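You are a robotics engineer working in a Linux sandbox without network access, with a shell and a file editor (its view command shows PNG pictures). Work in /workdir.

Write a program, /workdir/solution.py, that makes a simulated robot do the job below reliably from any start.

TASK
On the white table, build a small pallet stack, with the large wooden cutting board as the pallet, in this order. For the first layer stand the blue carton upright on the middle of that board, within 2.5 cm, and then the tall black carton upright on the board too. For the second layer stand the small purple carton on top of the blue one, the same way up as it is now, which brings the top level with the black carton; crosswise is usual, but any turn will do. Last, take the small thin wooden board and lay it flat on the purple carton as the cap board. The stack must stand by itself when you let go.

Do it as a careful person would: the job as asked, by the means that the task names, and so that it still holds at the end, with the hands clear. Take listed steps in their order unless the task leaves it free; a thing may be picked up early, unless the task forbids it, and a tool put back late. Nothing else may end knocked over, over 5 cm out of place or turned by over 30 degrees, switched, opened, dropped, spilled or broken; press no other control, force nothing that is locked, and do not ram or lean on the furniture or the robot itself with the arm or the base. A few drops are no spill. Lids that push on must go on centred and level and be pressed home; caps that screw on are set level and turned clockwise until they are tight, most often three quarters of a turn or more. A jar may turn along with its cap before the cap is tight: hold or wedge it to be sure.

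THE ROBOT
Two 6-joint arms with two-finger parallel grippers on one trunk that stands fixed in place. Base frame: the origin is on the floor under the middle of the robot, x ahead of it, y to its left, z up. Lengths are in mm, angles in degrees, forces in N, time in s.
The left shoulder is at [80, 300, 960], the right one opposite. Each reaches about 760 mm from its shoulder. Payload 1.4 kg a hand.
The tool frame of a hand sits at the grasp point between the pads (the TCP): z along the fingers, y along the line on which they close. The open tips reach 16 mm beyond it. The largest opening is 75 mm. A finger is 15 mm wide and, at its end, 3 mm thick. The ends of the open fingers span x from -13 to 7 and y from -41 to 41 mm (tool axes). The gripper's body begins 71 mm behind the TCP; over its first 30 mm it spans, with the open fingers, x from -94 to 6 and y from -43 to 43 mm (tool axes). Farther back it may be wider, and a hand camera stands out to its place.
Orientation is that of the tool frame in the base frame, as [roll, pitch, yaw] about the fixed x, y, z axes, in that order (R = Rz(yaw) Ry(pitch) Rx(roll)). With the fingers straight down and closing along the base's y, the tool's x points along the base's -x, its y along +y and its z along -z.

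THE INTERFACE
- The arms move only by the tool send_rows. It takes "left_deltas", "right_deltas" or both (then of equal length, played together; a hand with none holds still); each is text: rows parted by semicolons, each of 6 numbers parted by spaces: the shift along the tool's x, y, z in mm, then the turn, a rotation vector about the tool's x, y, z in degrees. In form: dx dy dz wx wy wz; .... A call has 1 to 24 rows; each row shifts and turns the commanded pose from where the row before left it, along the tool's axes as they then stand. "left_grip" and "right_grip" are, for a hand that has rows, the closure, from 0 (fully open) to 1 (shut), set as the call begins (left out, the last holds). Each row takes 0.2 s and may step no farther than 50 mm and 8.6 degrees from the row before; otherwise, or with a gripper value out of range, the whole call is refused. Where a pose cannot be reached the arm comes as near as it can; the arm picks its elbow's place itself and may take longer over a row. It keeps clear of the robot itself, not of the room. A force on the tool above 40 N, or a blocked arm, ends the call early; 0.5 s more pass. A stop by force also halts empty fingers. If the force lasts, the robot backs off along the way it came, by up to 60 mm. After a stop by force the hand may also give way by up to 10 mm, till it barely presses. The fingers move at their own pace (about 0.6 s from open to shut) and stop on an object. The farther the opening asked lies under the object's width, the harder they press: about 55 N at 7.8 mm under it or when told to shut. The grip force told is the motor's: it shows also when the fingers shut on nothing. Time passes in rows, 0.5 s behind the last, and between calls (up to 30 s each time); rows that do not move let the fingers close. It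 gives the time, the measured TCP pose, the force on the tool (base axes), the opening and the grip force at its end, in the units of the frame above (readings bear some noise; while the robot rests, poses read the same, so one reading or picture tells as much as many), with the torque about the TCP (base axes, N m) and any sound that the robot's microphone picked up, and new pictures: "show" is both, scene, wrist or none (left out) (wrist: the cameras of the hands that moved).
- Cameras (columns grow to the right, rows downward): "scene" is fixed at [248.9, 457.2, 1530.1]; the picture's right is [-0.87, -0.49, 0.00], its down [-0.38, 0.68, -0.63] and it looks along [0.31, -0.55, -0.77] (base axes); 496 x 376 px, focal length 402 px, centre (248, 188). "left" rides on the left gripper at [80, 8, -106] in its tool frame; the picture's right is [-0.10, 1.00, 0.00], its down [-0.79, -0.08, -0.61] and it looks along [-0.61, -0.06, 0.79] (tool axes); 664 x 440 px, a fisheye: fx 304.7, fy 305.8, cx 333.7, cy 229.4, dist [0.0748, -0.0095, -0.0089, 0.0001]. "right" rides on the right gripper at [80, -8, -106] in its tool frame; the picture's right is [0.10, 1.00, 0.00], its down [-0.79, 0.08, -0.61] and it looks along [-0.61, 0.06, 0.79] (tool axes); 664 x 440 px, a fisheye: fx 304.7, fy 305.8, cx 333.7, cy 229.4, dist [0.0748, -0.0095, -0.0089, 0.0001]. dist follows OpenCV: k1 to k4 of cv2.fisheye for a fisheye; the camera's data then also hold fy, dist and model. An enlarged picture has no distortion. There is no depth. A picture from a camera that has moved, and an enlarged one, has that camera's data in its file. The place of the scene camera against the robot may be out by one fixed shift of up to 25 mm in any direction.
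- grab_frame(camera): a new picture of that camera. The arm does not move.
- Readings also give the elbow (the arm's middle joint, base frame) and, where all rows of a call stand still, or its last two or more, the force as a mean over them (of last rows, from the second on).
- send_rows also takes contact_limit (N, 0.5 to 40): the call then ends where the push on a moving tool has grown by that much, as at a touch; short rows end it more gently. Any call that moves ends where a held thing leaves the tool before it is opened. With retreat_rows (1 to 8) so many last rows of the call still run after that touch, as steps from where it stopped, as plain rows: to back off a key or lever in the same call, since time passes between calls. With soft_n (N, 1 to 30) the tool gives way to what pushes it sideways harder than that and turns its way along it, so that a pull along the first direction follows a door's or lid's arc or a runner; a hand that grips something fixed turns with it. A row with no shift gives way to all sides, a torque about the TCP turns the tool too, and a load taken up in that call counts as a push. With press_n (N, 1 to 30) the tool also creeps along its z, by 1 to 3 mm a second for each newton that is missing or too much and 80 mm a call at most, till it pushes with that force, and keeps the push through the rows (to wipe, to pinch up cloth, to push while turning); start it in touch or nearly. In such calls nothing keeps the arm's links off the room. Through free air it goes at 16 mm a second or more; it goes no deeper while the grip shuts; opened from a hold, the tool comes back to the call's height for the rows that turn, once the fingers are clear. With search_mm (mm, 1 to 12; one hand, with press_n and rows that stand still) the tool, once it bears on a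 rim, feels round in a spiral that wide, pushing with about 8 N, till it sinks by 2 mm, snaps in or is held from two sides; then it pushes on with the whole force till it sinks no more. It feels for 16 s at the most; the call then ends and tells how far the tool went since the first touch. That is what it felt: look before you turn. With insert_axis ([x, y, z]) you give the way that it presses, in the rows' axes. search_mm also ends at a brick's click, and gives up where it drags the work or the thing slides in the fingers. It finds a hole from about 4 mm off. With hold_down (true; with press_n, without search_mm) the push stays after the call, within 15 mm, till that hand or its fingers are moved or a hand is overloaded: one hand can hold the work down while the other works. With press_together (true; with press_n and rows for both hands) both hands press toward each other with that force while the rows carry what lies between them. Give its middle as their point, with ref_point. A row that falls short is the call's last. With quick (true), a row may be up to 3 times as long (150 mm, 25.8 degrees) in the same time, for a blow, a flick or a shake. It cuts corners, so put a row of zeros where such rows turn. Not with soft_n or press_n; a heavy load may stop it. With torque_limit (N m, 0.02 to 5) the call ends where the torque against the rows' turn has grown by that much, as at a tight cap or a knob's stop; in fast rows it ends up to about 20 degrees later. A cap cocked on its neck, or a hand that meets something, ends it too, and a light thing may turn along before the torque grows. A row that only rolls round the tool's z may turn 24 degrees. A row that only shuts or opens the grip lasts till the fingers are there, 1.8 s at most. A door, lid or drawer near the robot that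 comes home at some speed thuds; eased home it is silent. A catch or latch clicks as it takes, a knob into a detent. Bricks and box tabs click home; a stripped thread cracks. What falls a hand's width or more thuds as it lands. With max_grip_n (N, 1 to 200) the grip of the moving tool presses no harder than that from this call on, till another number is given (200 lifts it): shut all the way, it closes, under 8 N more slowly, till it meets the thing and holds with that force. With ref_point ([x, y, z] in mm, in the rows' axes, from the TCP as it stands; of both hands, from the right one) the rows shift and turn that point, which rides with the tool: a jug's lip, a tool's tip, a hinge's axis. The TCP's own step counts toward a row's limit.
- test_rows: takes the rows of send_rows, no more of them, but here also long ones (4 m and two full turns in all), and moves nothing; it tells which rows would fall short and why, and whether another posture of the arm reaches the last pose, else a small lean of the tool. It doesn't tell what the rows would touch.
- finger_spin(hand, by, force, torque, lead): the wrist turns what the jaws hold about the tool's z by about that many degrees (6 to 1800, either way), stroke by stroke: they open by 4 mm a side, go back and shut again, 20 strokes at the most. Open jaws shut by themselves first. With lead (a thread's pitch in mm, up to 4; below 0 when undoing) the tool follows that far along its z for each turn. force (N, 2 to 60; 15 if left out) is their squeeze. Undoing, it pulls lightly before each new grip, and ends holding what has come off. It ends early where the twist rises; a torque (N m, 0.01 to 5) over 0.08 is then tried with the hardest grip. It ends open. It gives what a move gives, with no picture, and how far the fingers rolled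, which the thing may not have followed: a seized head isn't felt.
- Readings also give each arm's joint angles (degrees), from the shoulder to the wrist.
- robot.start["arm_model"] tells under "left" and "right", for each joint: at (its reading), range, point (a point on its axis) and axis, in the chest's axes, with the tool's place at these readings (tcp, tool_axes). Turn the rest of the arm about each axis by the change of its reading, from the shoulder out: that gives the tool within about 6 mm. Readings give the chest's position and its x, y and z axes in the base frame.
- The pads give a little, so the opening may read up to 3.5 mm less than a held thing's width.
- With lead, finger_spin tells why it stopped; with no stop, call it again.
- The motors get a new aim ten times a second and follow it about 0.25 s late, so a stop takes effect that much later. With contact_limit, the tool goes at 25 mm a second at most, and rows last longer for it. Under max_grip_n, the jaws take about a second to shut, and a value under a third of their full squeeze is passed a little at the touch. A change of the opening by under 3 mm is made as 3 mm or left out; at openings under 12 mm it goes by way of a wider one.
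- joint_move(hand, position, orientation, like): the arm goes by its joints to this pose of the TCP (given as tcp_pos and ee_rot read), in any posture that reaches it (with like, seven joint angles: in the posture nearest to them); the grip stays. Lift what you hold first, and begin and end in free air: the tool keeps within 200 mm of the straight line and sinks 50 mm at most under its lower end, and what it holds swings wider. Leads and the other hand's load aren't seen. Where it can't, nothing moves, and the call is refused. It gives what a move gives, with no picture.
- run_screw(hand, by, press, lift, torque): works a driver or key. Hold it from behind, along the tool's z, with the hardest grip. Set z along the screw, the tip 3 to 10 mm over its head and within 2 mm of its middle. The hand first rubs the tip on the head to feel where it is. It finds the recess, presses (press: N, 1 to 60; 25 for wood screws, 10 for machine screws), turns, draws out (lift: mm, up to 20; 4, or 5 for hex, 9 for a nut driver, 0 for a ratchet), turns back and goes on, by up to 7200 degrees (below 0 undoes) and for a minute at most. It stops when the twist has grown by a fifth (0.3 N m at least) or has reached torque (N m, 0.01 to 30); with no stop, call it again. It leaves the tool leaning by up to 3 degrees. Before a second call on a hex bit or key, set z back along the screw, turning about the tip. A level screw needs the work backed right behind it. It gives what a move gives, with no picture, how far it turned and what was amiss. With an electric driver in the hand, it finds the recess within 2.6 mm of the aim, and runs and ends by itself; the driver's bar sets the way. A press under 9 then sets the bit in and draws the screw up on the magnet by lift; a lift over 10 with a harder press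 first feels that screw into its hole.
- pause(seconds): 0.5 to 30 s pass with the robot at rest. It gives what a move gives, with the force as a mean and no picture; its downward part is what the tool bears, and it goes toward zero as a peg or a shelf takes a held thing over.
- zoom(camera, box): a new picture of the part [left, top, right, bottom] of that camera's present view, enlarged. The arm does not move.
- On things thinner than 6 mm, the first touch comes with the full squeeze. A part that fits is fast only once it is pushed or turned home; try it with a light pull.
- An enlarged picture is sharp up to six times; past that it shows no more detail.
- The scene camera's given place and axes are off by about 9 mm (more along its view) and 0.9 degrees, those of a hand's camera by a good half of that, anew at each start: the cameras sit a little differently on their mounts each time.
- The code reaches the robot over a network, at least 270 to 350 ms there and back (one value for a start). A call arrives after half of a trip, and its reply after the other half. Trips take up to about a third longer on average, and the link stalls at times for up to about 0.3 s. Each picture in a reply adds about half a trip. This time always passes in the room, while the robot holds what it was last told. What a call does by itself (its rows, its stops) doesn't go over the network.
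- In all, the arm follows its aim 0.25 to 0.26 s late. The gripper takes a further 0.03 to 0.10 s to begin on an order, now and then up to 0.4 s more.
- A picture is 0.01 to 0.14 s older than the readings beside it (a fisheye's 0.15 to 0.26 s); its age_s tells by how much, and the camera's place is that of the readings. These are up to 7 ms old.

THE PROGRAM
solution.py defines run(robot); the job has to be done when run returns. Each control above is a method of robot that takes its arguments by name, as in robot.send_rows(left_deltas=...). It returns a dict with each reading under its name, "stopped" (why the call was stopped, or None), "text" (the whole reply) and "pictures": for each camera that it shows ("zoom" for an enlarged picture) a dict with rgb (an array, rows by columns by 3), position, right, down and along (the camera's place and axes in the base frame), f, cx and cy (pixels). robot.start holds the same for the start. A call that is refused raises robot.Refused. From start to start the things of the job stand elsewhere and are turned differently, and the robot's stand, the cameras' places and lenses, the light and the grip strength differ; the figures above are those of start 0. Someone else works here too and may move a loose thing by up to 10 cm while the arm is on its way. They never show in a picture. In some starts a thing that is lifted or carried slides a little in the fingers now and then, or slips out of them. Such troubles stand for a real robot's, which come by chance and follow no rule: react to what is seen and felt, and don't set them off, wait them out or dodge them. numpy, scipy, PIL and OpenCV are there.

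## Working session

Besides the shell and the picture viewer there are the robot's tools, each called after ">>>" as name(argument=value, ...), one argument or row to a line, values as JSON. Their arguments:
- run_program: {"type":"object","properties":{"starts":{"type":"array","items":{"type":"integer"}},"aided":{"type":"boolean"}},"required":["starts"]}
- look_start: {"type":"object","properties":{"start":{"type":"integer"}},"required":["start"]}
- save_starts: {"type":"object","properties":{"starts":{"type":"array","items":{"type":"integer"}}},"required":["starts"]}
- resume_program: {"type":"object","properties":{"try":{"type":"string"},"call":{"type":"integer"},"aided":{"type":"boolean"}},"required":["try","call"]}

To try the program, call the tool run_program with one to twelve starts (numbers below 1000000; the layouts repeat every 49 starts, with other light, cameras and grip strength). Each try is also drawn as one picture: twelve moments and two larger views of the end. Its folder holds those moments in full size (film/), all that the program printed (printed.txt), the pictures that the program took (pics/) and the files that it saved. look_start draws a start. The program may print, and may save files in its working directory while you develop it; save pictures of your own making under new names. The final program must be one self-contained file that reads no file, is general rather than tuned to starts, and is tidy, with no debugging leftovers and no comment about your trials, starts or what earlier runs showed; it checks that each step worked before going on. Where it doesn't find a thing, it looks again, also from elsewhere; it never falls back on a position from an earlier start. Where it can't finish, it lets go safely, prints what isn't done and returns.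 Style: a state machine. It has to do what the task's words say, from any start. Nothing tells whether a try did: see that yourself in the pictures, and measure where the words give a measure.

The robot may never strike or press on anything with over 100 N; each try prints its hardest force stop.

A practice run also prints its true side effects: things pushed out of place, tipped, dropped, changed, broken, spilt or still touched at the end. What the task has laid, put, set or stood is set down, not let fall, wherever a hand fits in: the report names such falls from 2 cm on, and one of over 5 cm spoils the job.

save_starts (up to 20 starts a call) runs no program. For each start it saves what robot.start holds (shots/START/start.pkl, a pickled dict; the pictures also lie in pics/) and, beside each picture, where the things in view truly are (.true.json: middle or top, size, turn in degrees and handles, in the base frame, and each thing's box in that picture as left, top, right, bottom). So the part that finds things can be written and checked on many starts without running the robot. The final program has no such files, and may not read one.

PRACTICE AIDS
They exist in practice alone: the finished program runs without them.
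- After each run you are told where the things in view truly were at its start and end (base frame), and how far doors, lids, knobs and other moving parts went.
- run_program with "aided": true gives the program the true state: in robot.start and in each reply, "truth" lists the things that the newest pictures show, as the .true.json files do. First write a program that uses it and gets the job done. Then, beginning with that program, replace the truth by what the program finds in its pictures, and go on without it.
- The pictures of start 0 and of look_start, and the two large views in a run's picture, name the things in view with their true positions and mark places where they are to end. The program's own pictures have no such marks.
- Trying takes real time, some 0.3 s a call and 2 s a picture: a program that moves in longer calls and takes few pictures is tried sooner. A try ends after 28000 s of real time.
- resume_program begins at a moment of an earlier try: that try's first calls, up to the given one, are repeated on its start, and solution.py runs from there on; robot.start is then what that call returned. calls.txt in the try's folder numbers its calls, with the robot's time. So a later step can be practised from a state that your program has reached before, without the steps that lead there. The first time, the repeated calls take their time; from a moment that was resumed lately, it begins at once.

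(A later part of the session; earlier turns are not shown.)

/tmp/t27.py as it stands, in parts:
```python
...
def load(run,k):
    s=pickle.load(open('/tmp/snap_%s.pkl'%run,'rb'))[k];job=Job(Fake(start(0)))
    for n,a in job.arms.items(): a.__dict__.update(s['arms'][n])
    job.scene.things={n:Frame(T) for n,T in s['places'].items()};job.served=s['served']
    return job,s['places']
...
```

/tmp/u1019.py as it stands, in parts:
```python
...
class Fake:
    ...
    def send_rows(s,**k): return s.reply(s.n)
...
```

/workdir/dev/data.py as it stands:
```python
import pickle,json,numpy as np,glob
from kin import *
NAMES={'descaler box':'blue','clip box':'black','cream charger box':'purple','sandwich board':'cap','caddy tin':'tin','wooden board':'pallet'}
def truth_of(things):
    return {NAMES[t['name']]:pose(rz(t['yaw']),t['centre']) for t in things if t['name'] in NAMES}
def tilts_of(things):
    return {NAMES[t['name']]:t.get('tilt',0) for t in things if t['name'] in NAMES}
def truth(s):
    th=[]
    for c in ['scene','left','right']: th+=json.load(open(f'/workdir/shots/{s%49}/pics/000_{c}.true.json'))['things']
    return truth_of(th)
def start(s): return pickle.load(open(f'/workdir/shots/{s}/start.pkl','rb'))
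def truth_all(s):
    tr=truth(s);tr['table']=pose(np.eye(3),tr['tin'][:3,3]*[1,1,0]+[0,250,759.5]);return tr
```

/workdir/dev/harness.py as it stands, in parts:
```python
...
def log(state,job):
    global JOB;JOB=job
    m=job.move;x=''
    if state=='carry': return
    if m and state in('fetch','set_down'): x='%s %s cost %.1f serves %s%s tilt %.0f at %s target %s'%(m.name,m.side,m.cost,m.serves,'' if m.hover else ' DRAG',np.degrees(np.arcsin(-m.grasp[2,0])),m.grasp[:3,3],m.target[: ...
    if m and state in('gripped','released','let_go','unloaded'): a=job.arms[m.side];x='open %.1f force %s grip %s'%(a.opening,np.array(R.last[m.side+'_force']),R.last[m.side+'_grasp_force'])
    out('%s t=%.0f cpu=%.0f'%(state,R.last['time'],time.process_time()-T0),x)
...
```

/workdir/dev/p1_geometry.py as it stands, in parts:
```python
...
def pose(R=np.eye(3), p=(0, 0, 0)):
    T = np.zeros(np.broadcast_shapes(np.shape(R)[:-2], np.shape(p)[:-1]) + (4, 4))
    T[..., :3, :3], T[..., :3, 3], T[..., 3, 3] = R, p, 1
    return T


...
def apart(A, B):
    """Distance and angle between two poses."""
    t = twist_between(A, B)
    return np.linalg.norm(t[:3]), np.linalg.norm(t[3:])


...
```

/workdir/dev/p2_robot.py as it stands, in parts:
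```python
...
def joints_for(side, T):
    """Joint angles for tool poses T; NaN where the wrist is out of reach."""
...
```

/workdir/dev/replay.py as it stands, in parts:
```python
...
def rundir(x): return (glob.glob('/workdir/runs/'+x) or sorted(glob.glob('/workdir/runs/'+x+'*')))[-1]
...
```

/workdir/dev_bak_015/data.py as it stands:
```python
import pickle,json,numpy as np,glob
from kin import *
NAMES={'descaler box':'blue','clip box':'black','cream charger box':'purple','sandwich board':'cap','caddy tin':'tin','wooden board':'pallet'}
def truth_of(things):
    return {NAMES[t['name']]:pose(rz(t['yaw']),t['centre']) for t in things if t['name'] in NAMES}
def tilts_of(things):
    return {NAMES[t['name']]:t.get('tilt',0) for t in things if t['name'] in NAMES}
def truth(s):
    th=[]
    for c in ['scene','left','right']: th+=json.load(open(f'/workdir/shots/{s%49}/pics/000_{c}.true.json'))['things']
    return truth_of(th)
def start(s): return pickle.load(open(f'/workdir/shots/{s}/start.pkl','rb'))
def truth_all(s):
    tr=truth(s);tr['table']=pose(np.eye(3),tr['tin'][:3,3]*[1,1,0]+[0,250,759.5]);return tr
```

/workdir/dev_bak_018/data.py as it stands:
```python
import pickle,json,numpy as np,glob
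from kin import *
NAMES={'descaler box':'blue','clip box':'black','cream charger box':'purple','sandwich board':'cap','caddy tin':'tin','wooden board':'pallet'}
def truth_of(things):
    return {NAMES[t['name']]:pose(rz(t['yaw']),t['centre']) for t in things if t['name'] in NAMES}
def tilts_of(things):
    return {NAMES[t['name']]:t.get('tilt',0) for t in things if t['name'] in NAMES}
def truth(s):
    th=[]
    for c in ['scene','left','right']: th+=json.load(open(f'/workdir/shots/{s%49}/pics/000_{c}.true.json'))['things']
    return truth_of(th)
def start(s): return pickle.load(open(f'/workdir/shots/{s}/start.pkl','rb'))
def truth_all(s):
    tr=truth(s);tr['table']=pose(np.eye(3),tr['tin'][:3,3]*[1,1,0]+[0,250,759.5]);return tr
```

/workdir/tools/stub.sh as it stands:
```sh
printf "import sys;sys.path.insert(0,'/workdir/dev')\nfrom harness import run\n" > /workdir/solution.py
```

```bash
cd /workdir; head -22 runs/024_start4937/calls.txt; ls runs/024_start4937/pics | grep zoom.json | tr '\n' ' '; grep zoom runs/024_start4937/calls.txt | tr '\n' ';'; cat runs/024_start4937/pics/069_left.json
```

```text
1 2.7 s send_rows
2 5.6 s send_rows
3 8.9 s send_rows
4 11.7 s send_rows
5 14.6 s send_rows
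6 17.9 s send_rows
7 18.2 s zoom
8 19.4 s send_rows
9 22.9 s send_rows
10 23.9 s send_rows
11 28.1 s send_rows
12 29.1 s send_rows
13 32.5 s send_rows
14 33.6 s send_rows
15 37.6 s send_rows
16 38.6 s send_rows
17 43.4 s send_rows
18 46.5 s send_rows
19 47.5 s send_rows
20 51.7 s send_rows
21 52.7 s send_rows
22 56.1 s send_rows
010_zoom.json 044_zoom.json 047_zoom.json 051_zoom.json 055_zoom.json 061_zoom.json 070_zoom.json 082_zoom.json 086_zoom.json 091_zoom.json 096_zoom.json 100_zoom.json 105_zoom.json 110_zoom.json 115_zoom.json 119_zoom.json 124_zoom.json 129_zoom.json 132_zoom.json 138_zoom.json 142_zoom.json 149_zoom.json 154_zoom.json 158_zoom.json 163_zoom.json 167_zoom.json 170_zoom.json 174_zoom.json 181_zoom.json 7 18.2 s zoom;31 107.7 s zoom;34 111.8 s zoom;37 115.9 s zoom;40 120.0 s zoom;45 126.7 s zoom;53 139.0 s zoom;63 156.7 s zoom;66 163.8 s zoom;70 173.1 s zoom;74 181.5 s zoom;78 190.7 s zoom;82 198.9 s zoom;86 207.6 s zoom;90 216.9 s zoom;94 225.3 s zoom;98 234.2 s zoom;102 242.6 s zoom;105 248.0 s zoom;110 256.8 s zoom;114 263.9 s zoom;120 274.1 s zoom;124 286.4 s zoom;128 298.4 s zoom;132 306.6 s zoom;136 312.1 s zoom;139 316.1 s zoom;142 320.1 s zoom;149 334.5 s zoom;{"position": [598.4, 77.0, 845.6], "right": [0.0648, 0.9968, 0.048], "down": [-0.2124, -0.0332, 0.9766], "along": [0.975, -0.0735, 0.2096], "f": 304.7, "cx": 333.7, "cy": 229.4, "fy": 305.8, "dist": [0.0748, -0.0095, -0.0089, 0.0001], "model": "fisheye", "age_s": 0.21}# notes (dev only)
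```

```bash
cd /workdir; cp solution.py solution_024.bak; cat > solution.py <<'EOF'
import sys;sys.path.insert(0,'/workdir/dev')
from p4_arm import *
np.set_printoptions(precision=1,suppress=True,linewidth=200)
def show(tag,r):
    print(tag,r['time'],np.array(r['left_tcp_pos']),np.array(r['left_ee_rot']),'q',np.array(r['left_joint angles']),'F',np.array(r['left_force']),np.array(r['left_torque']),r['left_opening'],r['left_grasp_force'],r['stopped'])
def run(robot):
    r=robot.start;show('start',r)
    R=Rotation.from_euler('xyz',r['left_ee_rot'],degrees=True).as_matrix()
    up=R.T@np.array([0,0,1.])
    for i in range(12):
        r=robot.send_rows(left_deltas=';'.join(['%.3f %.3f %.3f 0 0 0'%tuple(4*up)]*2+['0 0 0 0 0 0']*2));show('up %d'%(8*i+8),r)
EOF
```

```text
(no output)
```

>>> resume_program(
  try="024_start4937",
  call=56,
)

```text
start 4937: the program ran to its end; ended at 166 s after 12 calls; force stops 1, the hardest at 40 N; side effects: stored pack is still touched; store box is still touched; picture: runs/025_start4937/film.png
truly, at the start (base frame, mm): descaler box middle [735.0, 74.0, 825.0], turned 0.0 degrees; fruit board top [557.0, -111.0, 774.0], turned -21.0 degrees; clip box middle [508.0, 110.0, 862.0], turned -77.0 degrees; cream charger box middle [492.0, -302.0, 795.0], turned 172.0 degrees; sandwich board middle [670.0, -370.0, 885.0], turned 0.0 degrees; wooden board middle [557.0, -111.0, 767.0], turned -21.0 degrees; caddy tin middle [670.0, -370.0, 820.0], turned 0.0 degrees
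truly, at the end (base frame, mm): descaler box middle [698.0, 87.0, 846.0], turned -2.0 degrees; fruit board top [557.0, -111.0, 774.0], turned -21.0 degrees; clip box middle [504.0, 107.0, 863.0], turned -82.0 degrees; cream charger box middle [492.0, -302.0, 795.0], turned 172.0 degrees; sandwich board middle [670.0, -370.0, 885.0], turned 0.0 degrees; wooden board middle [557.0, -111.0, 767.0], turned -21.0 degrees; menu wedge middle [750.0, 410.0, 665.0], turned -90.0 degrees; caddy tin middle [670.0, -370.0, 820.0], turned 0.0 degrees
start 145.8 [728.2  71.4 871.6] [-175.1   65.1 -178.4] q [ 22.1  67.8   0.   46.6   1.6 106.6  10.2] F [ 2.  -1.2 -0.3] [ 0.  -0.2  0. ] 49.6 9.5 None
up 8 147.9 [723.6  73.1 871.3] [-176.9   63.2  180. ] q [ 22.1  67.4   0.   45.7   4.9 106.6  10.2] F [-8.6  3.3  0. ] [-0.  -0.1  0.1] 49.3 15.4 None
up 16 149.5 [722.3  73.8 872.4] [-177.3   62.5  179.5] q [ 22.1  67.2   0.   45.2   6.3 106.4  10.2] F [-4.3  1.8 -0.7] [-0.1 -0.2  0.1] 49.3 15.1 None
up 24 151.1 [720.1  74.4 873.6] [-177.8   61.7  179. ] q [ 22.1  67.    0.   44.8   7.7 106.3  10.2] F [-5.7  1.3 -1.1] [-0.1 -0.1  0.1] 49.3 15.7 None
up 32 152.8 [720.3  74.5 886. ] [-177.9   61.5  178.9] q [ 22.1  66.5   0.   42.8  10.4 106.2  10.2] F [-8.1  3.4 -2.7] [-0.  -0.1  0.1] 49.3 15.8 None
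up 40 154.4 [718.3  75.2 887. ] [-178.4   60.8  178.4] q [ 22.   66.4   0.   42.2  11.9 106.1  10.2] F [-3.5  0.4 -3.6] [-0.  -0.1  0.1] 49.3 15.2 None
up 48 156.0 [717.8  75.3 893.1] [-178.4   60.8  178.4] q [ 22.   66.1   0.   41.5  13.  106.1  10.2] F [-5.3  3.1 -4. ] [ 0.  -0.1  0. ] 49.3 16.0 None
up 56 157.6 [721.   74.3 915.1] [-177.3   62.1  179.3] q [ 22.   65.4   0.   38.9  14.8 106.1  10.2] F [-8.2  2.3 -2.4] [-0.  -0.1  0. ] 49.3 15.4 None
up 64 159.3 [719.8  74.9 920.1] [-177.6   61.6  179. ] q [ 22.   65.4   0.   37.5  16.8 106.1  10.2] F [-8.2  2.9 -3.3] [-0.  -0.1 -0. ] 49.3 16.0 None
up 72 160.9 [719.7  74.8 933.1] [-177.3   62.   179.3] q [ 22.   65.1   0.   35.4  18.7 106.1  10.2] F [-12.7   5.   -3.8] [-0.  -0.1  0. ] 49.3 15.7 None
up 80 162.5 [719.3  74.7 934. ] [-177.9   61.3  178.8] q [ 22.   66.1   0.   32.5  21.3 106.1  10.2] F [-12.9   5.2  -4.8] [-0.1 -0.1 -0. ] 49.3 15.8 None
up 88 164.3 [715.7  76.1 930.1] [-179.1   59.7  177.7] q [ 22.1  67.    0.   30.5  24.1 106.1  10.2] F [-14.7   6.5  -7. ] [ 0.  0. -0.] 49.3 15.8 None
up 96 165.7 [706.4  79.  896.7] [178.4  55.1 175.4] q [ 22.   68.6   0.   31.6  26.2 105.7  10.2] F [14.5 -6.8 -2.4] [0.  0.2 0. ] 49.3 15.9 stopped in row 3 (left hand): the force on the tool passed its limit at 40 N (the readings are from after the stop); the commanded pose is now the measured one
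```

```bash
cd /workdir; sh tools/stub.sh; cat tools/calls.py
```

```text
import sys;sys.path.insert(0,'/workdir/dev')
from replay import *
from data import truth_of
d=rundir(sys.argv[1]);L=pickle.load(open(d+'/log.pkl','rb'))
np.set_printoptions(precision=1,suppress=True,linewidth=220)
for i in range(int(sys.argv[2]),min(len(L),int(sys.argv[3])+1)):
    n,k,r=L[i]
    if 'time' not in r: print(i,n);continue
    s=sys.argv[4]
    x=''
    if r.get('truth') and len(sys.argv)>5:
        t=truth_of(r['truth'])
        x=' '.join('%s %s lean %.1f yaw %.0f'%(m,t[m][:3,3],lean_of(t[m]),yaw_of(t[m])) for m in sys.argv[5:] if m in t)
    print(i,'t%.0f'%r['time'],'rows',k.get(s+'_deltas','').count(';')+1,'g',k.get(s+'_grip',''),np.array(r[s+'_tcp_pos']),'F',np.array(r[s+'_force']),'o',r[s+'_opening'],r[s+'_grasp_force'],r['stopped'] or '',x)
```

>>> run_program(
  starts=[4937,4908],
  aided=true,
)

```text
start 4937: the program ran to its end; ended at 732 s after 377 calls; force stops 0; side effects: none; picture: runs/026_start4937/film.png
truly, at the start (base frame, mm): descaler box middle [735.0, 74.0, 825.0], turned 0.0 degrees; fruit board top [557.0, -111.0, 774.0], turned -21.0 degrees; clip box middle [508.0, 110.0, 862.0], turned -77.0 degrees; cream charger box middle [492.0, -302.0, 795.0], turned 172.0 degrees; sandwich board middle [670.0, -370.0, 885.0], turned 0.0 degrees; wooden board middle [557.0, -111.0, 767.0], turned -21.0 degrees; caddy tin middle [670.0, -370.0, 820.0], turned 0.0 degrees
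truly, at the end (base frame, mm): descaler box middle [555.0, -111.0, 839.0], turned -20.0 degrees; fruit board top [557.0, -111.0, 774.0], turned -21.0 degrees; clip box middle [486.0, -28.0, 876.0], turned -111.0 degrees; cream charger box middle [552.0, -110.0, 938.0], turned -168.0 degrees; sandwich board middle [551.0, -109.0, 978.0], turned 42.0 degrees; caddy tin middle [670.0, -370.0, 820.0], turned 0.0 degrees
truly, parts that move: bean-to-cup steam wand turns from 0 (shut) to 50 (open) degrees: -0 at the start, -0 to -0 on the way, -0 at the end
Interrupted: stopped in row 6 (left hand): the arm was blocked; the commanded pose is now the measured one
The stack is built.

start 4908: the program ran to its end; ended at 1041 s after 580 calls; force stops 0; side effects: none; picture: runs/026_start4908/film.png
truly, at the start (base frame, mm): descaler box middle [536.0, 148.0, 825.0], turned 0.0 degrees; fruit board top [584.0, -75.0, 774.0], turned 178.0 degrees; clip box middle [424.0, 194.0, 862.0], turned -14.0 degrees; cream charger box middle [531.0, -315.0, 795.0], turned -105.0 degrees; sandwich board middle [620.0, -370.0, 885.0], turned 0.0 degrees; caddy tin middle [620.0, -370.0, 820.0], turned 0.0 degrees; wooden board middle [584.0, -75.0, 767.0], turned 178.0 degrees; menu wedge middle [700.0, 410.0, 665.0], turned -90.0 degrees
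truly, at the end (base frame, mm): descaler box middle [583.0, -77.0, 839.0], turned -3.0 degrees; fruit board top [584.0, -75.0, 774.0], turned 178.0 degrees; clip box middle [491.0, -16.0, 876.0], turned -92.0 degrees; cream charger box middle [582.0, -75.0, 938.0], turned -107.0 degrees; sandwich board middle [583.0, -77.0, 978.0], turned 72.0 degrees; caddy tin middle [620.0, -370.0, 820.0], turned 0.0 degrees
truly, parts that move: bean-to-cup steam wand turns from 0 (shut) to 50 (open) degrees: -0 at the start, -0 to -0 on the way, -0 at the end
Interrupted: stopped in row 5 (right hand): the held thing left the tool; the commanded pose is now the measured one
The stack is built.
```

```bash
cd /workdir; head -90 runs/026_start4937/trace.txt | cut -c1-220
```

```text
survey t=0 cpu=0 
 views ['0.89', '0.91', '0.87', '0.76', '0.87', '0.91', '0.77', '0.91', '0.86', '0.92', '0.83']
  [26] pal 704/755(-2,1,-0,1) blu 340/371(2,1,-0,-0) bla 523/666(-1,2,1,0) pur 298/332(-1,-1,-0,-0) tin 93/158(0,-1,0,0) cap 364/404(2,-2,0,-0)  
choose t=67 cpu=23 
fetch t=67 cpu=49 blue left cost 10.0 serves None tilt 60 at [-10.   0.  23.] target [ 550.6 -114.7  839. ]
  [31]   
  [34]   
  [37]   
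  [40]   
  [45]   
enter t=125 cpu=53 
  [57]   
grip t=143 cpu=54 
gripped t=152 cpu=54 open 49.3 force [-2.1  1.6 -0.4] grip 15.4
lift t=152 cpu=54 
STOPPED stopped in row 6 (left hand): the arm was blocked; the commanded pose is now the measured one
stopped stopped in row 6 (left hand): the arm was blocked; the commanded pose is now the measured one t=156 cpu=54 
recover t=156 cpu=54 
  [67] BLU 94/100+9/13+25/29(0,2,-2,0) grasp [-9.9  0.6 27. ] lean 1.4/1 z 835 
aim t=160 cpu=55 
  [70] BLU 94/101+10/14+25/28(1,-0,2,-0) grasp [-10.    0.8  23.4] lean 0.3/1 z 852 
  [73] BLU 95/102+11/15+29/31(-0,1,1,-1) grasp [-10.1   0.9  24.7] lean 0.2/0 z 863 
  [76] BLU 93/101+18/22+26/31(0,1,2,-0) grasp [-9.9  0.6 23.2] lean 0.8/0 z 874 
  [79] BLU 96/102+20/25+26/30(0,-1,3,-0) grasp [-9.9  0.7 22.5] lean 1.7/1 z 886 
  [82] BLU 97/101+25/29+27/30(-0,0,2,-0) grasp [-9.7  0.7 22.7] lean 1.2/1 z 875 
  [85] BLU 96/101+23/30+25/29(0,-0,1,0) grasp [-9.7  0.7 23.4] lean 0.5/0 z 863 
set_down t=197 cpu=69 blue left cost 0.9 serves None tilt 60 at [-9.9  0.6 27. ] target [ 550.2 -114.2  839. ]
  [89] BLU 96/102+25/31+21/27(-0,-0,0,-0) grasp [-9.6  0.6 24.4] lean 0.1/1 z 845 
  [92] BLU 98/102+18/21+21/27(-0,1,-1,0) grasp [-9.5  0.5 25. ] lean 0.5/1 z 839 
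let_go t=211 cpu=74 open 49.3 force [-1.9  2.1 -1.8] grip 14.9
unloaded t=215 cpu=74 open 49.3 force [-6.   7.1  2.8] grip 15.3
released t=217 cpu=74 open 72.2 force [-2.1  0.8  0.4] grip 0.0
  [97]   
choose t=222 cpu=75 
fetch t=222 cpu=82 black right cost 12.8 serves None tilt 80 at [ 0.   0.  48.5] target [475.2 -29.2 876.3]
  [100]   
  [103]   
  [106] *bla 21/64+21/22+27/44(-1,3,1,-0)  
  [109]   
  [112]   
  [115]   
  [118]   
  [121]   
  [124]   
  [127]   
  [135]   
  [138]   
  [142]   
enter t=303 cpu=95 
  [154]   
grip t=322 cpu=96 
gripped t=329 cpu=96 open 58.9 force [-1.6 -0.6  0.1] grip 16.0
lift t=329 cpu=96 
  [161] *BLA 14/28+59/64+2/4(-2,4,22,1) grasp [-3.5 -0.8 47.2] lean 1.0/1 z 886 
aim t=334 cpu=98 
  [164] *BLA 24/37+53/55+4/12(-2,3,21,-1) grasp [-3.5 -0.7 48.3] lean 0.1/0 z 896 
  [167] *BLA 25/37+63/65+15/26(1,-1,18,-1) grasp [-3.5 -0.5 50.4] lean 0.8/0 z 902 
  [170] *BLA 17/27+67/78+21/27(1,-1,9,-1) grasp [-3.9 -0.7 58.2] lean 1.3/1 z 897 
aim t=361 cpu=111 
  [173] BLA 25/26+73/83+24/26(-1,1,3,-0) grasp [-3.3 -0.7 62.1] lean 1.2/1 z 919 
  [176] BLA 24/29+75/84+21/25(-1,3,2,-1) grasp [-3.3 -0.6 62.2] lean 1.0/1 z 904 
  [179] BLA 22/30+76/86+14/18(-2,3,2,0) grasp [-3.3 -0.6 62.3] lean 0.5/1 z 892 
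set_down t=385 cpu=124 black right cost 8.4 serves None tilt 81 at [-3.9 -0.7 58.2] target [474.4 -29.4 876.5]
  [182] BLA 23/31+76/86+14/18(-3,4,2,-0) grasp [-3.3 -0.6 62.3] lean 0.3/1 z 883 
  [186] BLA 26/30+75/86+15/18(-2,3,2,0) grasp [-3.2 -0.7 62.4] lean 0.8/1 z 879 
let_go t=397 cpu=128 open 59.2 force [ 0.6 -0.4  1.2] grip 15.4
unloaded t=401 cpu=128 open 59.2 force [-0.9 -0.6  3.7] grip 16.3
released t=403 cpu=128 open 75.0 force [-1.9 -0.6  2.2] grip 0.1
  [191]   
choose t=408 cpu=129 
fetch t=408 cpu=134 purple right cost 7.1 serves None tilt 30 at [0. 0. 6.] target [ 549.1 -114.1  938.6]
  [194]   
  [197]   
  [200]   
  [203]   
  [206]   
  [209]   
  [212]   
  [216]   
enter t=448 cpu=139 
  [224]   
grip t=460 cpu=140 
gripped t=467 cpu=140 open 39.1 force [ 3.3 -0.5  0. ] grip 13.9
lift t=467 cpu=140 
  [231] PUR 8/11+91/116+7/10(2,-0,-1,-1) grasp [ 2.5 -0.2  5.3] lean 0.6/0 z 816 
aim t=472 cpu=141 
  [234] PUR 6/12+102/115+12/14(-1,1,-1,-1) grasp [ 2.1 -0.5  5.7] lean 0.5/1 z 867 
  [237] PUR 8/10+104/115+15/17(-0,1,0,-0) *tin 0/0+9/25+0/0(1,-1,1,0) grasp [ 2.2 -0.4  6. ] lean 0.4/1 z 921 
  [240] PUR 6/9+100/115+19/21(0,0,1,-1) grasp [ 2.3 -0.4  6.1] lean 0.5/1 z 956 
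  [243] PUR 7/8+97/116+20/26(-0,1,1,-1) grasp [ 2.3 -0.5  5.4] lean 0.7/0 z 978 
```

```bash
cd /workdir; grep -E '!!|STOP|stopped|dev|^(fetch|aim|search|set_down|lower|withdraw|recover|released)' runs/026_start4908/trace.txt | cut -c1-220
```

```text
fetch t=66 cpu=37 black left cost 15.1 serves blue tilt 60 at [ 0.   0.  48.5] target [671.4 170.2 862.5]
aim t=152 cpu=46 
set_down t=211 cpu=70 black left cost 13.6 serves blue tilt 59 at [ 3.1 -1.4 47.5] target [671.4 170.2 862.5]
released t=227 cpu=74 open 75.1 force [-1.9  1.2  0.6] grip 0.0
fetch t=233 cpu=77 blue left cost 2.9 serves None tilt 70 at [ 0.  0. 23.] target [586.1 -80.  838.6]
aim t=307 cpu=90 
set_down t=338 cpu=102 blue left cost 1.0 serves None tilt 69 at [-0.7 -0.2 20.4] target [586.2 -79.9 838.9]
released t=356 cpu=106 open 72.1 force [ 0.4 -0.2  1.8] grip 0.1
fetch t=363 cpu=113 black left cost 66.1 serves None tilt 60 at [ 0.   0.  48.5] target [489.8 -22.4 876.5]
aim t=447 cpu=125 
aim t=477 cpu=137 
set_down t=490 cpu=143 black left cost 65.3 serves None tilt 58 at [ 1.4 -0.5 52.5] target [490.9 -21.6 876.2]
released t=507 cpu=146 open 74.8 force [-3.7  1.5  0. ] grip 0.0
fetch t=512 cpu=150 purple right cost 17.8 serves purple DRAG tilt -0 at [42.  0. 17.] target [ 442.  -290.9  795.2]
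released t=595 cpu=159 open 57.8 force [ 2.8  0.6 -0.1] grip 0.0
fetch t=601 cpu=164 purple right cost 7.6 serves None tilt 50 at [0. 0. 6.] target [586.  -80.5 939.6]
set_down t=662 cpu=173 purple right cost 7.6 serves None tilt 50 at [0. 0. 6.] target [ 438.4 -289.7  795. ]
released t=678 cpu=177 open 57.8 force [-1.7  2.7  0.6] grip 0.2
fetch t=683 cpu=182 purple right cost 7.5 serves None tilt 50 at [0. 0. 6.] target [586.3 -81.2 939.4]
aim t=719 cpu=187 
STOPPED stopped in row 5 (right hand): the held thing left the tool; the commanded pose is now the measured one
stopped stopped in row 5 (right hand): the held thing left the tool; the commanded pose is now the measured one t=729 cpu=190 
recover t=729 cpu=190 
released t=733 cpu=190 open 57.5 force [-0.5  0.5  1.1] grip 0.0
fetch t=734 cpu=195 purple right cost 7.5 serves None tilt 50 at [0. 0. 6.] target [586.2 -80.7 939.4]
aim t=777 cpu=201 
aim t=802 cpu=210 
set_down t=819 cpu=217 purple right cost 7.6 serves None tilt 54 at [-0.8 -0.3  7.7] target [585.9 -81.1 939.2]
released t=834 cpu=220 open 57.8 force [-5.4 -1.1 -0.2] grip 0.2
fetch t=840 cpu=229 cap right cost 4.5 serves None tilt 0 at [-73.  44.   0.] target [585.5 -80.6 979.3]
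  !! [515] cap moved [ 620. -370.  885.] -> [ 621. -370.  889.] yaw 0->0 tilt 5
aim t=935 cpu=247 
set_down t=980 cpu=263 cap right cost 2.2 serves None tilt -0 at [-74.1  42.9   0. ] target [585.4 -79.7 979.5]
released t=997 cpu=267 open 52.4 force [-0.1  0.4  0.8] grip 0.0
withdraw t=1003 cpu=268 
```

```bash
cd /workdir; cat > /tmp/lift.py <<'EOF'
import sys;sys.path.insert(0,'/workdir/dev')
from replay import *
from data import truth_of
d=rundir(sys.argv[1]);L=pickle.load(open(d+'/log.pkl','rb'))
np.set_printoptions(precision=1,suppress=True,linewidth=220)
s=sys.argv[4]
def rd(r): return pose(Rotation.from_euler('xyz',r[s+'_ee_rot'],degrees=True).as_matrix(),r[s+'_tcp_pos'])
cmd=rd(L[0][2])
for i in range(1,min(len(L),int(sys.argv[3])+1)):
    n,k,r=L[i]
    if 'time' not in r: continue
    steps=[]
    if n=='send_rows' and s+'_deltas' in k:
        for row in k[s+'_deltas'].split(';'):
            v=np.array(row.split(),float);cmd=cmd@pose(Rotation.from_rotvec(v[3:],degrees=True).as_matrix(),v[:3]);steps.append(cmd[2,3])
    if n=='joint_move' and k['hand']==s: cmd=pose(Rotation.from_euler('xyz',k['orientation'],degrees=True).as_matrix(),k['position'])
    if i>=int(sys.argv[2]):
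        print(i,n,'t%.1f'%r['time'],'read',rd(r)[:3,3],'cmd',cmd[:3,3],'d %.0f %.1f'%apart(cmd,rd(r)),'dq',joints_for(s,cmd)-joints_for(s,rd(r)),'q',joints_for(s,rd(r)),'F',np.array(r[s+'_force']),r['stopped'] or '')
        if r['stopped']: print('    rows z',np.array(steps))
    if r['stopped']: cmd=rd(r)
EOF
python3 /tmp/lift.py 026_start4937 57 82 left
```

```text
58 send_rows t145.7 read [727.3  70.6 867.9] cmd [730.2  73.2 881.5] d 14 1.2 dq [-0.4 -1.2  0.1 -0.2 -0.4 -0.5] q [ 22.2  68.2  46.    2.3 106.8  10.8] F [10.  -5.1 -2. ] 
59 send_rows t146.9 read [727.7  70.3 870.2] cmd [730.6  73.  883.6] d 14 1.2 dq [-0.3 -1.1  0.1 -0.2 -0.2 -0.3] q [ 22.2  68.   45.9   2.4 106.3  10.4] F [-3.2  1.5 -1.2] 
60 send_rows t150.2 read [728.2  72.2 873.2] cmd [730.6  73.  883.6] d 11 0.8 dq [-0.1 -0.5 -0.7  0.4 -0.   0.1] q [ 22.   67.4  46.8   1.8 106.1  10.1] F [ 2.2 -1.5 -0.2] 
61 send_rows t151.8 read [728.   72.2 873.2] cmd [730.6  73.  883.6] d 11 0.9 dq [-0.1 -0.4 -0.9  0.5  0.1  0.1] q [ 22.   67.3  47.    1.7 106.   10. ] F [-2.1  1.6 -0.4] 
62 send_rows t153.7 read [727.2  72.  881.8] cmd [741.2  70.  937.8] d 58 7.0 dq [-0.2 -2.3 -2.6 -2.1  0.2  0. ] q [ 22.   66.3  47.3   2.2 105.8   9.8] F [10.9 -5.5 -6.9] 
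63 send_rows t156.2 read [719.1  74.6 876.5] cmd [740.4  70.6 952. ] d 79 10.6 dq [-0.2 -2.8 -3.5 -4.1  0.7  0.2] q [ 21.9  66.   46.2   7.1 105.5  10.2] F [ 2.  -1.  -1.3] stopped in row 6 (left hand): the arm was blocked; the commanded pose is now the measured one
    rows z [938.5 941.1 944.6 948.2 951.  952. ]
64 joint_move t157.3 read [719.   73.2 878.3] cmd [731.7  70.5 916.1] d 40 5.8 dq [-0.1 -1.5 -1.2 -3.1  0.3 -0. ] q [ 22.   65.9  46.3   6.9 105.5  10.2] F [-5.3  2.3 -2.8] 
65 send_rows t159.1 read [728.8  71.3 886.4] cmd [738.5  69.6 910.3] d 26 4.6 dq [-0.1 -0.7 -0.3 -3.6  0.4 -0.2] q [ 22.   66.2  46.8   2.1 106.    9.8] F [ 1.8 -0.4 -1.3] 
66 send_rows t160.1 read [728.8  71.3 886.3] cmd [738.5  69.6 910.3] d 26 4.6 dq [-0.  -0.7 -0.4 -3.6  0.5 -0.2] q [ 22.   66.2  46.8   2.1 105.9   9.7] F [ 0.9 -0.3 -1.3] 
68 send_rows t166.6 read [718.6  42.2 898.3] cmd [728.   35.7 929.7] d 33 4.9 dq [ 0.3 -0.2 -3.  -1.6  0.8  0.3] q [ 25.   68.7  37.6  11.4 108.6  12.3] F [-14.5   6.9  -3.4] 
69 send_rows t167.6 read [719.2  42.1 899.4] cmd [728.   35.7 929.7] d 32 4.7 dq [ 0.3 -0.3 -2.7 -1.6  0.7  0.3] q [ 25.   68.7  37.3  11.3 108.7  12.3] F [-14.6   7.1  -3.7] 
71 send_rows t173.1 read [678.2   3.9 913.2] cmd [686.7  -2.6 959.7] d 48 6.6 dq [ 0.2 -2.7 -0.3 -3.8  0.1 -0.3] q [ 29.1  58.4  54.8   3.6 107.8  11.4] F [ 8.8 -5.  -2.9] 
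72 send_rows t174.1 read [678.1   3.9 913.1] cmd [686.7  -2.6 959.7] d 48 6.6 dq [ 0.2 -2.7 -0.3 -3.8  0.1 -0.3] q [ 29.2  58.3  54.8   3.6 107.8  11.4] F [ 9.3 -5.2 -2.7] 
74 send_rows t179.0 read [632.4 -29.8 923.5] cmd [639.4 -36.5 968.3] d 46 6.6 dq [ 0.2 -2.7 -0.1 -3.8  0.3 -0.3] q [ 33.6  50.1  68.4  -2.7 107.3  10.5] F [12.4 -7.6 -3.8] 
75 send_rows t180.1 read [632.4 -29.5 922.7] cmd [639.4 -36.5 968.3] d 47 6.7 dq [ 0.3 -2.8 -0.1 -3.9  0.3 -0.3] q [ 33.5  50.2  68.4  -2.6 107.2  10.5] F [ 6.7 -5.7 -3.3] 
77 send_rows t185.0 read [586.6 -61.8 934.2] cmd [593.1 -69.5 978.3] d 45 6.3 dq [ 0.3 -2.4 -0.9 -3.   0.3 -0.1] q [ 38.2  43.7  78.2  -7.2 107.    9.7] F [ 9.1 -6.9 -3.7] 
78 send_rows t186.1 read [586.5 -61.8 933.8] cmd [593.1 -69.5 978.3] d 46 6.4 dq [ 0.3 -2.5 -0.8 -3.2  0.3 -0.2] q [ 38.2  43.8  78.1  -7.  107.    9.7] F [ 5.1 -4.7 -3.3] 
80 send_rows t190.9 read [ 554.6 -101.8  922.4] cmd [ 562.9 -110.5  950.4] d 31 5.2 dq [ 0.2 -0.7 -1.1 -3.3  0.5  0.2] q [ 43.   44.7  78.5  -7.2 108.1  11.2] F [-6.3  6.4 -2.7] 
81 send_rows t191.9 read [ 554.6 -101.9  922.6] cmd [ 562.9 -110.5  950.4] d 30 5.2 dq [ 0.2 -0.7 -1.1 -3.3  0.5  0.2] q [ 43.   44.7  78.5  -7.2 108.1  11.2] F [-4.6  4.1 -2.5] 
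```

```bash
cd /workdir; cat > /tmp/thr.py <<'EOF'
import sys,glob;sys.path.insert(0,'/workdir/dev')
from replay import *
np.set_printoptions(precision=1,suppress=True,linewidth=220)
rows=[]
for f in sorted(glob.glob('/workdir/runs/0[12][0-9]_*/log.pkl')):
    if int(f.split('/')[-2][:3])<15: continue
    L=pickle.load(open(f,'rb'))
    for s in ('left','right'):
        def rd(r): return pose(Rotation.from_euler('xyz',r[s+'_ee_rot'],degrees=True).as_matrix(),r[s+'_tcp_pos'])
        cmd=rd(L[0][2]);prev=cmd;ok=True
        for i in range(1,len(L)):
            n,k,r=L[i]
            if 'time' not in r: continue
            still=True
            if n=='send_rows' and s+'_deltas' in k:
                for row in k[s+'_deltas'].split(';'):
                    v=np.array(row.split(),float);cmd=cmd@pose(Rotation.from_rotvec(v[3:],degrees=True).as_matrix(),v[:3]);still&=not v.any()
            if n=='joint_move' and k['hand']==s: cmd=pose(Rotation.from_euler('xyz',k['orientation'],degrees=True).as_matrix(),k['position']);ok=True
            if r['stopped']:
                if 'blocked' in r['stopped'] and s in r['stopped']: print(f.split('/')[-2],i,s,'BLOCKED',r['stopped'][:20],'cmd-prev %.0f %.1f'%apart(cmd,prev))
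                cmd=rd(r);ok=False
            elif ok and n=='send_rows' and s+'_deltas' in k: rows.append((*apart(cmd,rd(r)),still,f.split('/')[-2],i))
            prev=rd(r)
print(len(rows))
for key in (0,1):
    for r in sorted(rows,key=lambda r:-r[key])[:14]: print('%.0f %.1f'%r[:2],r[2:])
    print()
EOF
python3 /tmp/thr.py; cat > solution.py <<'EOF'
def run(robot):
    r=robot.start
    print(r['time'],r['left_tcp_pos'],r['stopped'],list(r['pictures']))
EOF
```

```text
015_start26 50 left BLOCKED stopped in row 5 (le cmd-prev 63 7.0
018_start37 61 left BLOCKED stopped in row 6 (le cmd-prev 70 7.1
026_start4937 63 left BLOCKED stopped in row 6 (le cmd-prev 71 7.1
10772
60 7.6 (False, '018_start5', 51)
58 7.0 (False, '026_start4937', 62)
57 7.2 (False, '018_start37', 60)
56 7.0 (False, '015_start23', 54)
55 6.9 (False, '018_start5', 55)
55 7.0 (False, '015_start4', 49)
55 6.9 (True, '018_start5', 56)
54 6.6 (False, '015_start23', 55)
54 6.6 (True, '015_start23', 56)
54 6.5 (False, '018_start33', 61)
54 6.8 (False, '018_start5', 52)
54 7.2 (False, '018_start5', 58)
53 6.8 (True, '018_start5', 53)
53 7.2 (True, '018_start5', 59)

60 7.6 (False, '018_start5', 51)
45 7.4 (False, '015_start17', 432)
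50 7.3 (True, '015_start23', 59)
50 7.2 (False, '015_start23', 58)
57 7.2 (False, '018_start37', 60)
54 7.2 (False, '018_start5', 58)
53 7.2 (True, '018_start5', 59)
45 7.1 (False, '015_start17', 414)
50 7.0 (False, '018_start5', 61)
58 7.0 (False, '026_start4937', 62)
56 7.0 (False, '015_start23', 54)
55 7.0 (False, '015_start4', 49)
46 7.0 (False, '015_start23', 61)
52 7.0 (False, '018_start0', 119)
```

>>> resume_program(
  try="024_start4937",
  call=60,
)

```text
start 4937: the program ran to its end; ended at 153 s after 0 calls; force stops 0; side effects: store box is still touched; picture: runs/027_start4937/film.png
truly, at the start (base frame, mm): descaler box middle [735.0, 74.0, 825.0], turned 0.0 degrees; fruit board top [557.0, -111.0, 774.0], turned -21.0 degrees; clip box middle [508.0, 110.0, 862.0], turned -77.0 degrees; cream charger box middle [492.0, -302.0, 795.0], turned 172.0 degrees; sandwich board middle [670.0, -370.0, 885.0], turned 0.0 degrees; wooden board middle [557.0, -111.0, 767.0], turned -21.0 degrees; caddy tin middle [670.0, -370.0, 820.0], turned 0.0 degrees
truly, at the end (base frame, mm): descaler box middle [723.0, 78.0, 828.0], turned -1.0 degrees; fruit board top [557.0, -111.0, 774.0], turned -21.0 degrees; clip box middle [508.0, 110.0, 862.0], turned -77.0 degrees; cream charger box middle [492.0, -302.0, 795.0], turned 172.0 degrees; sandwich board middle [670.0, -370.0, 885.0], turned 0.0 degrees; wooden board middle [557.0, -111.0, 767.0], turned -21.0 degrees; menu wedge middle [750.0, 410.0, 665.0], turned -90.0 degrees; caddy tin middle [670.0, -370.0, 820.0], turned 0.0 degrees
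152.7 [718.8, 74.2, 873.8] stopped in row 1 (left hand): the arm was blocked; the commanded pose is now the measured one ['right', 'left']
```

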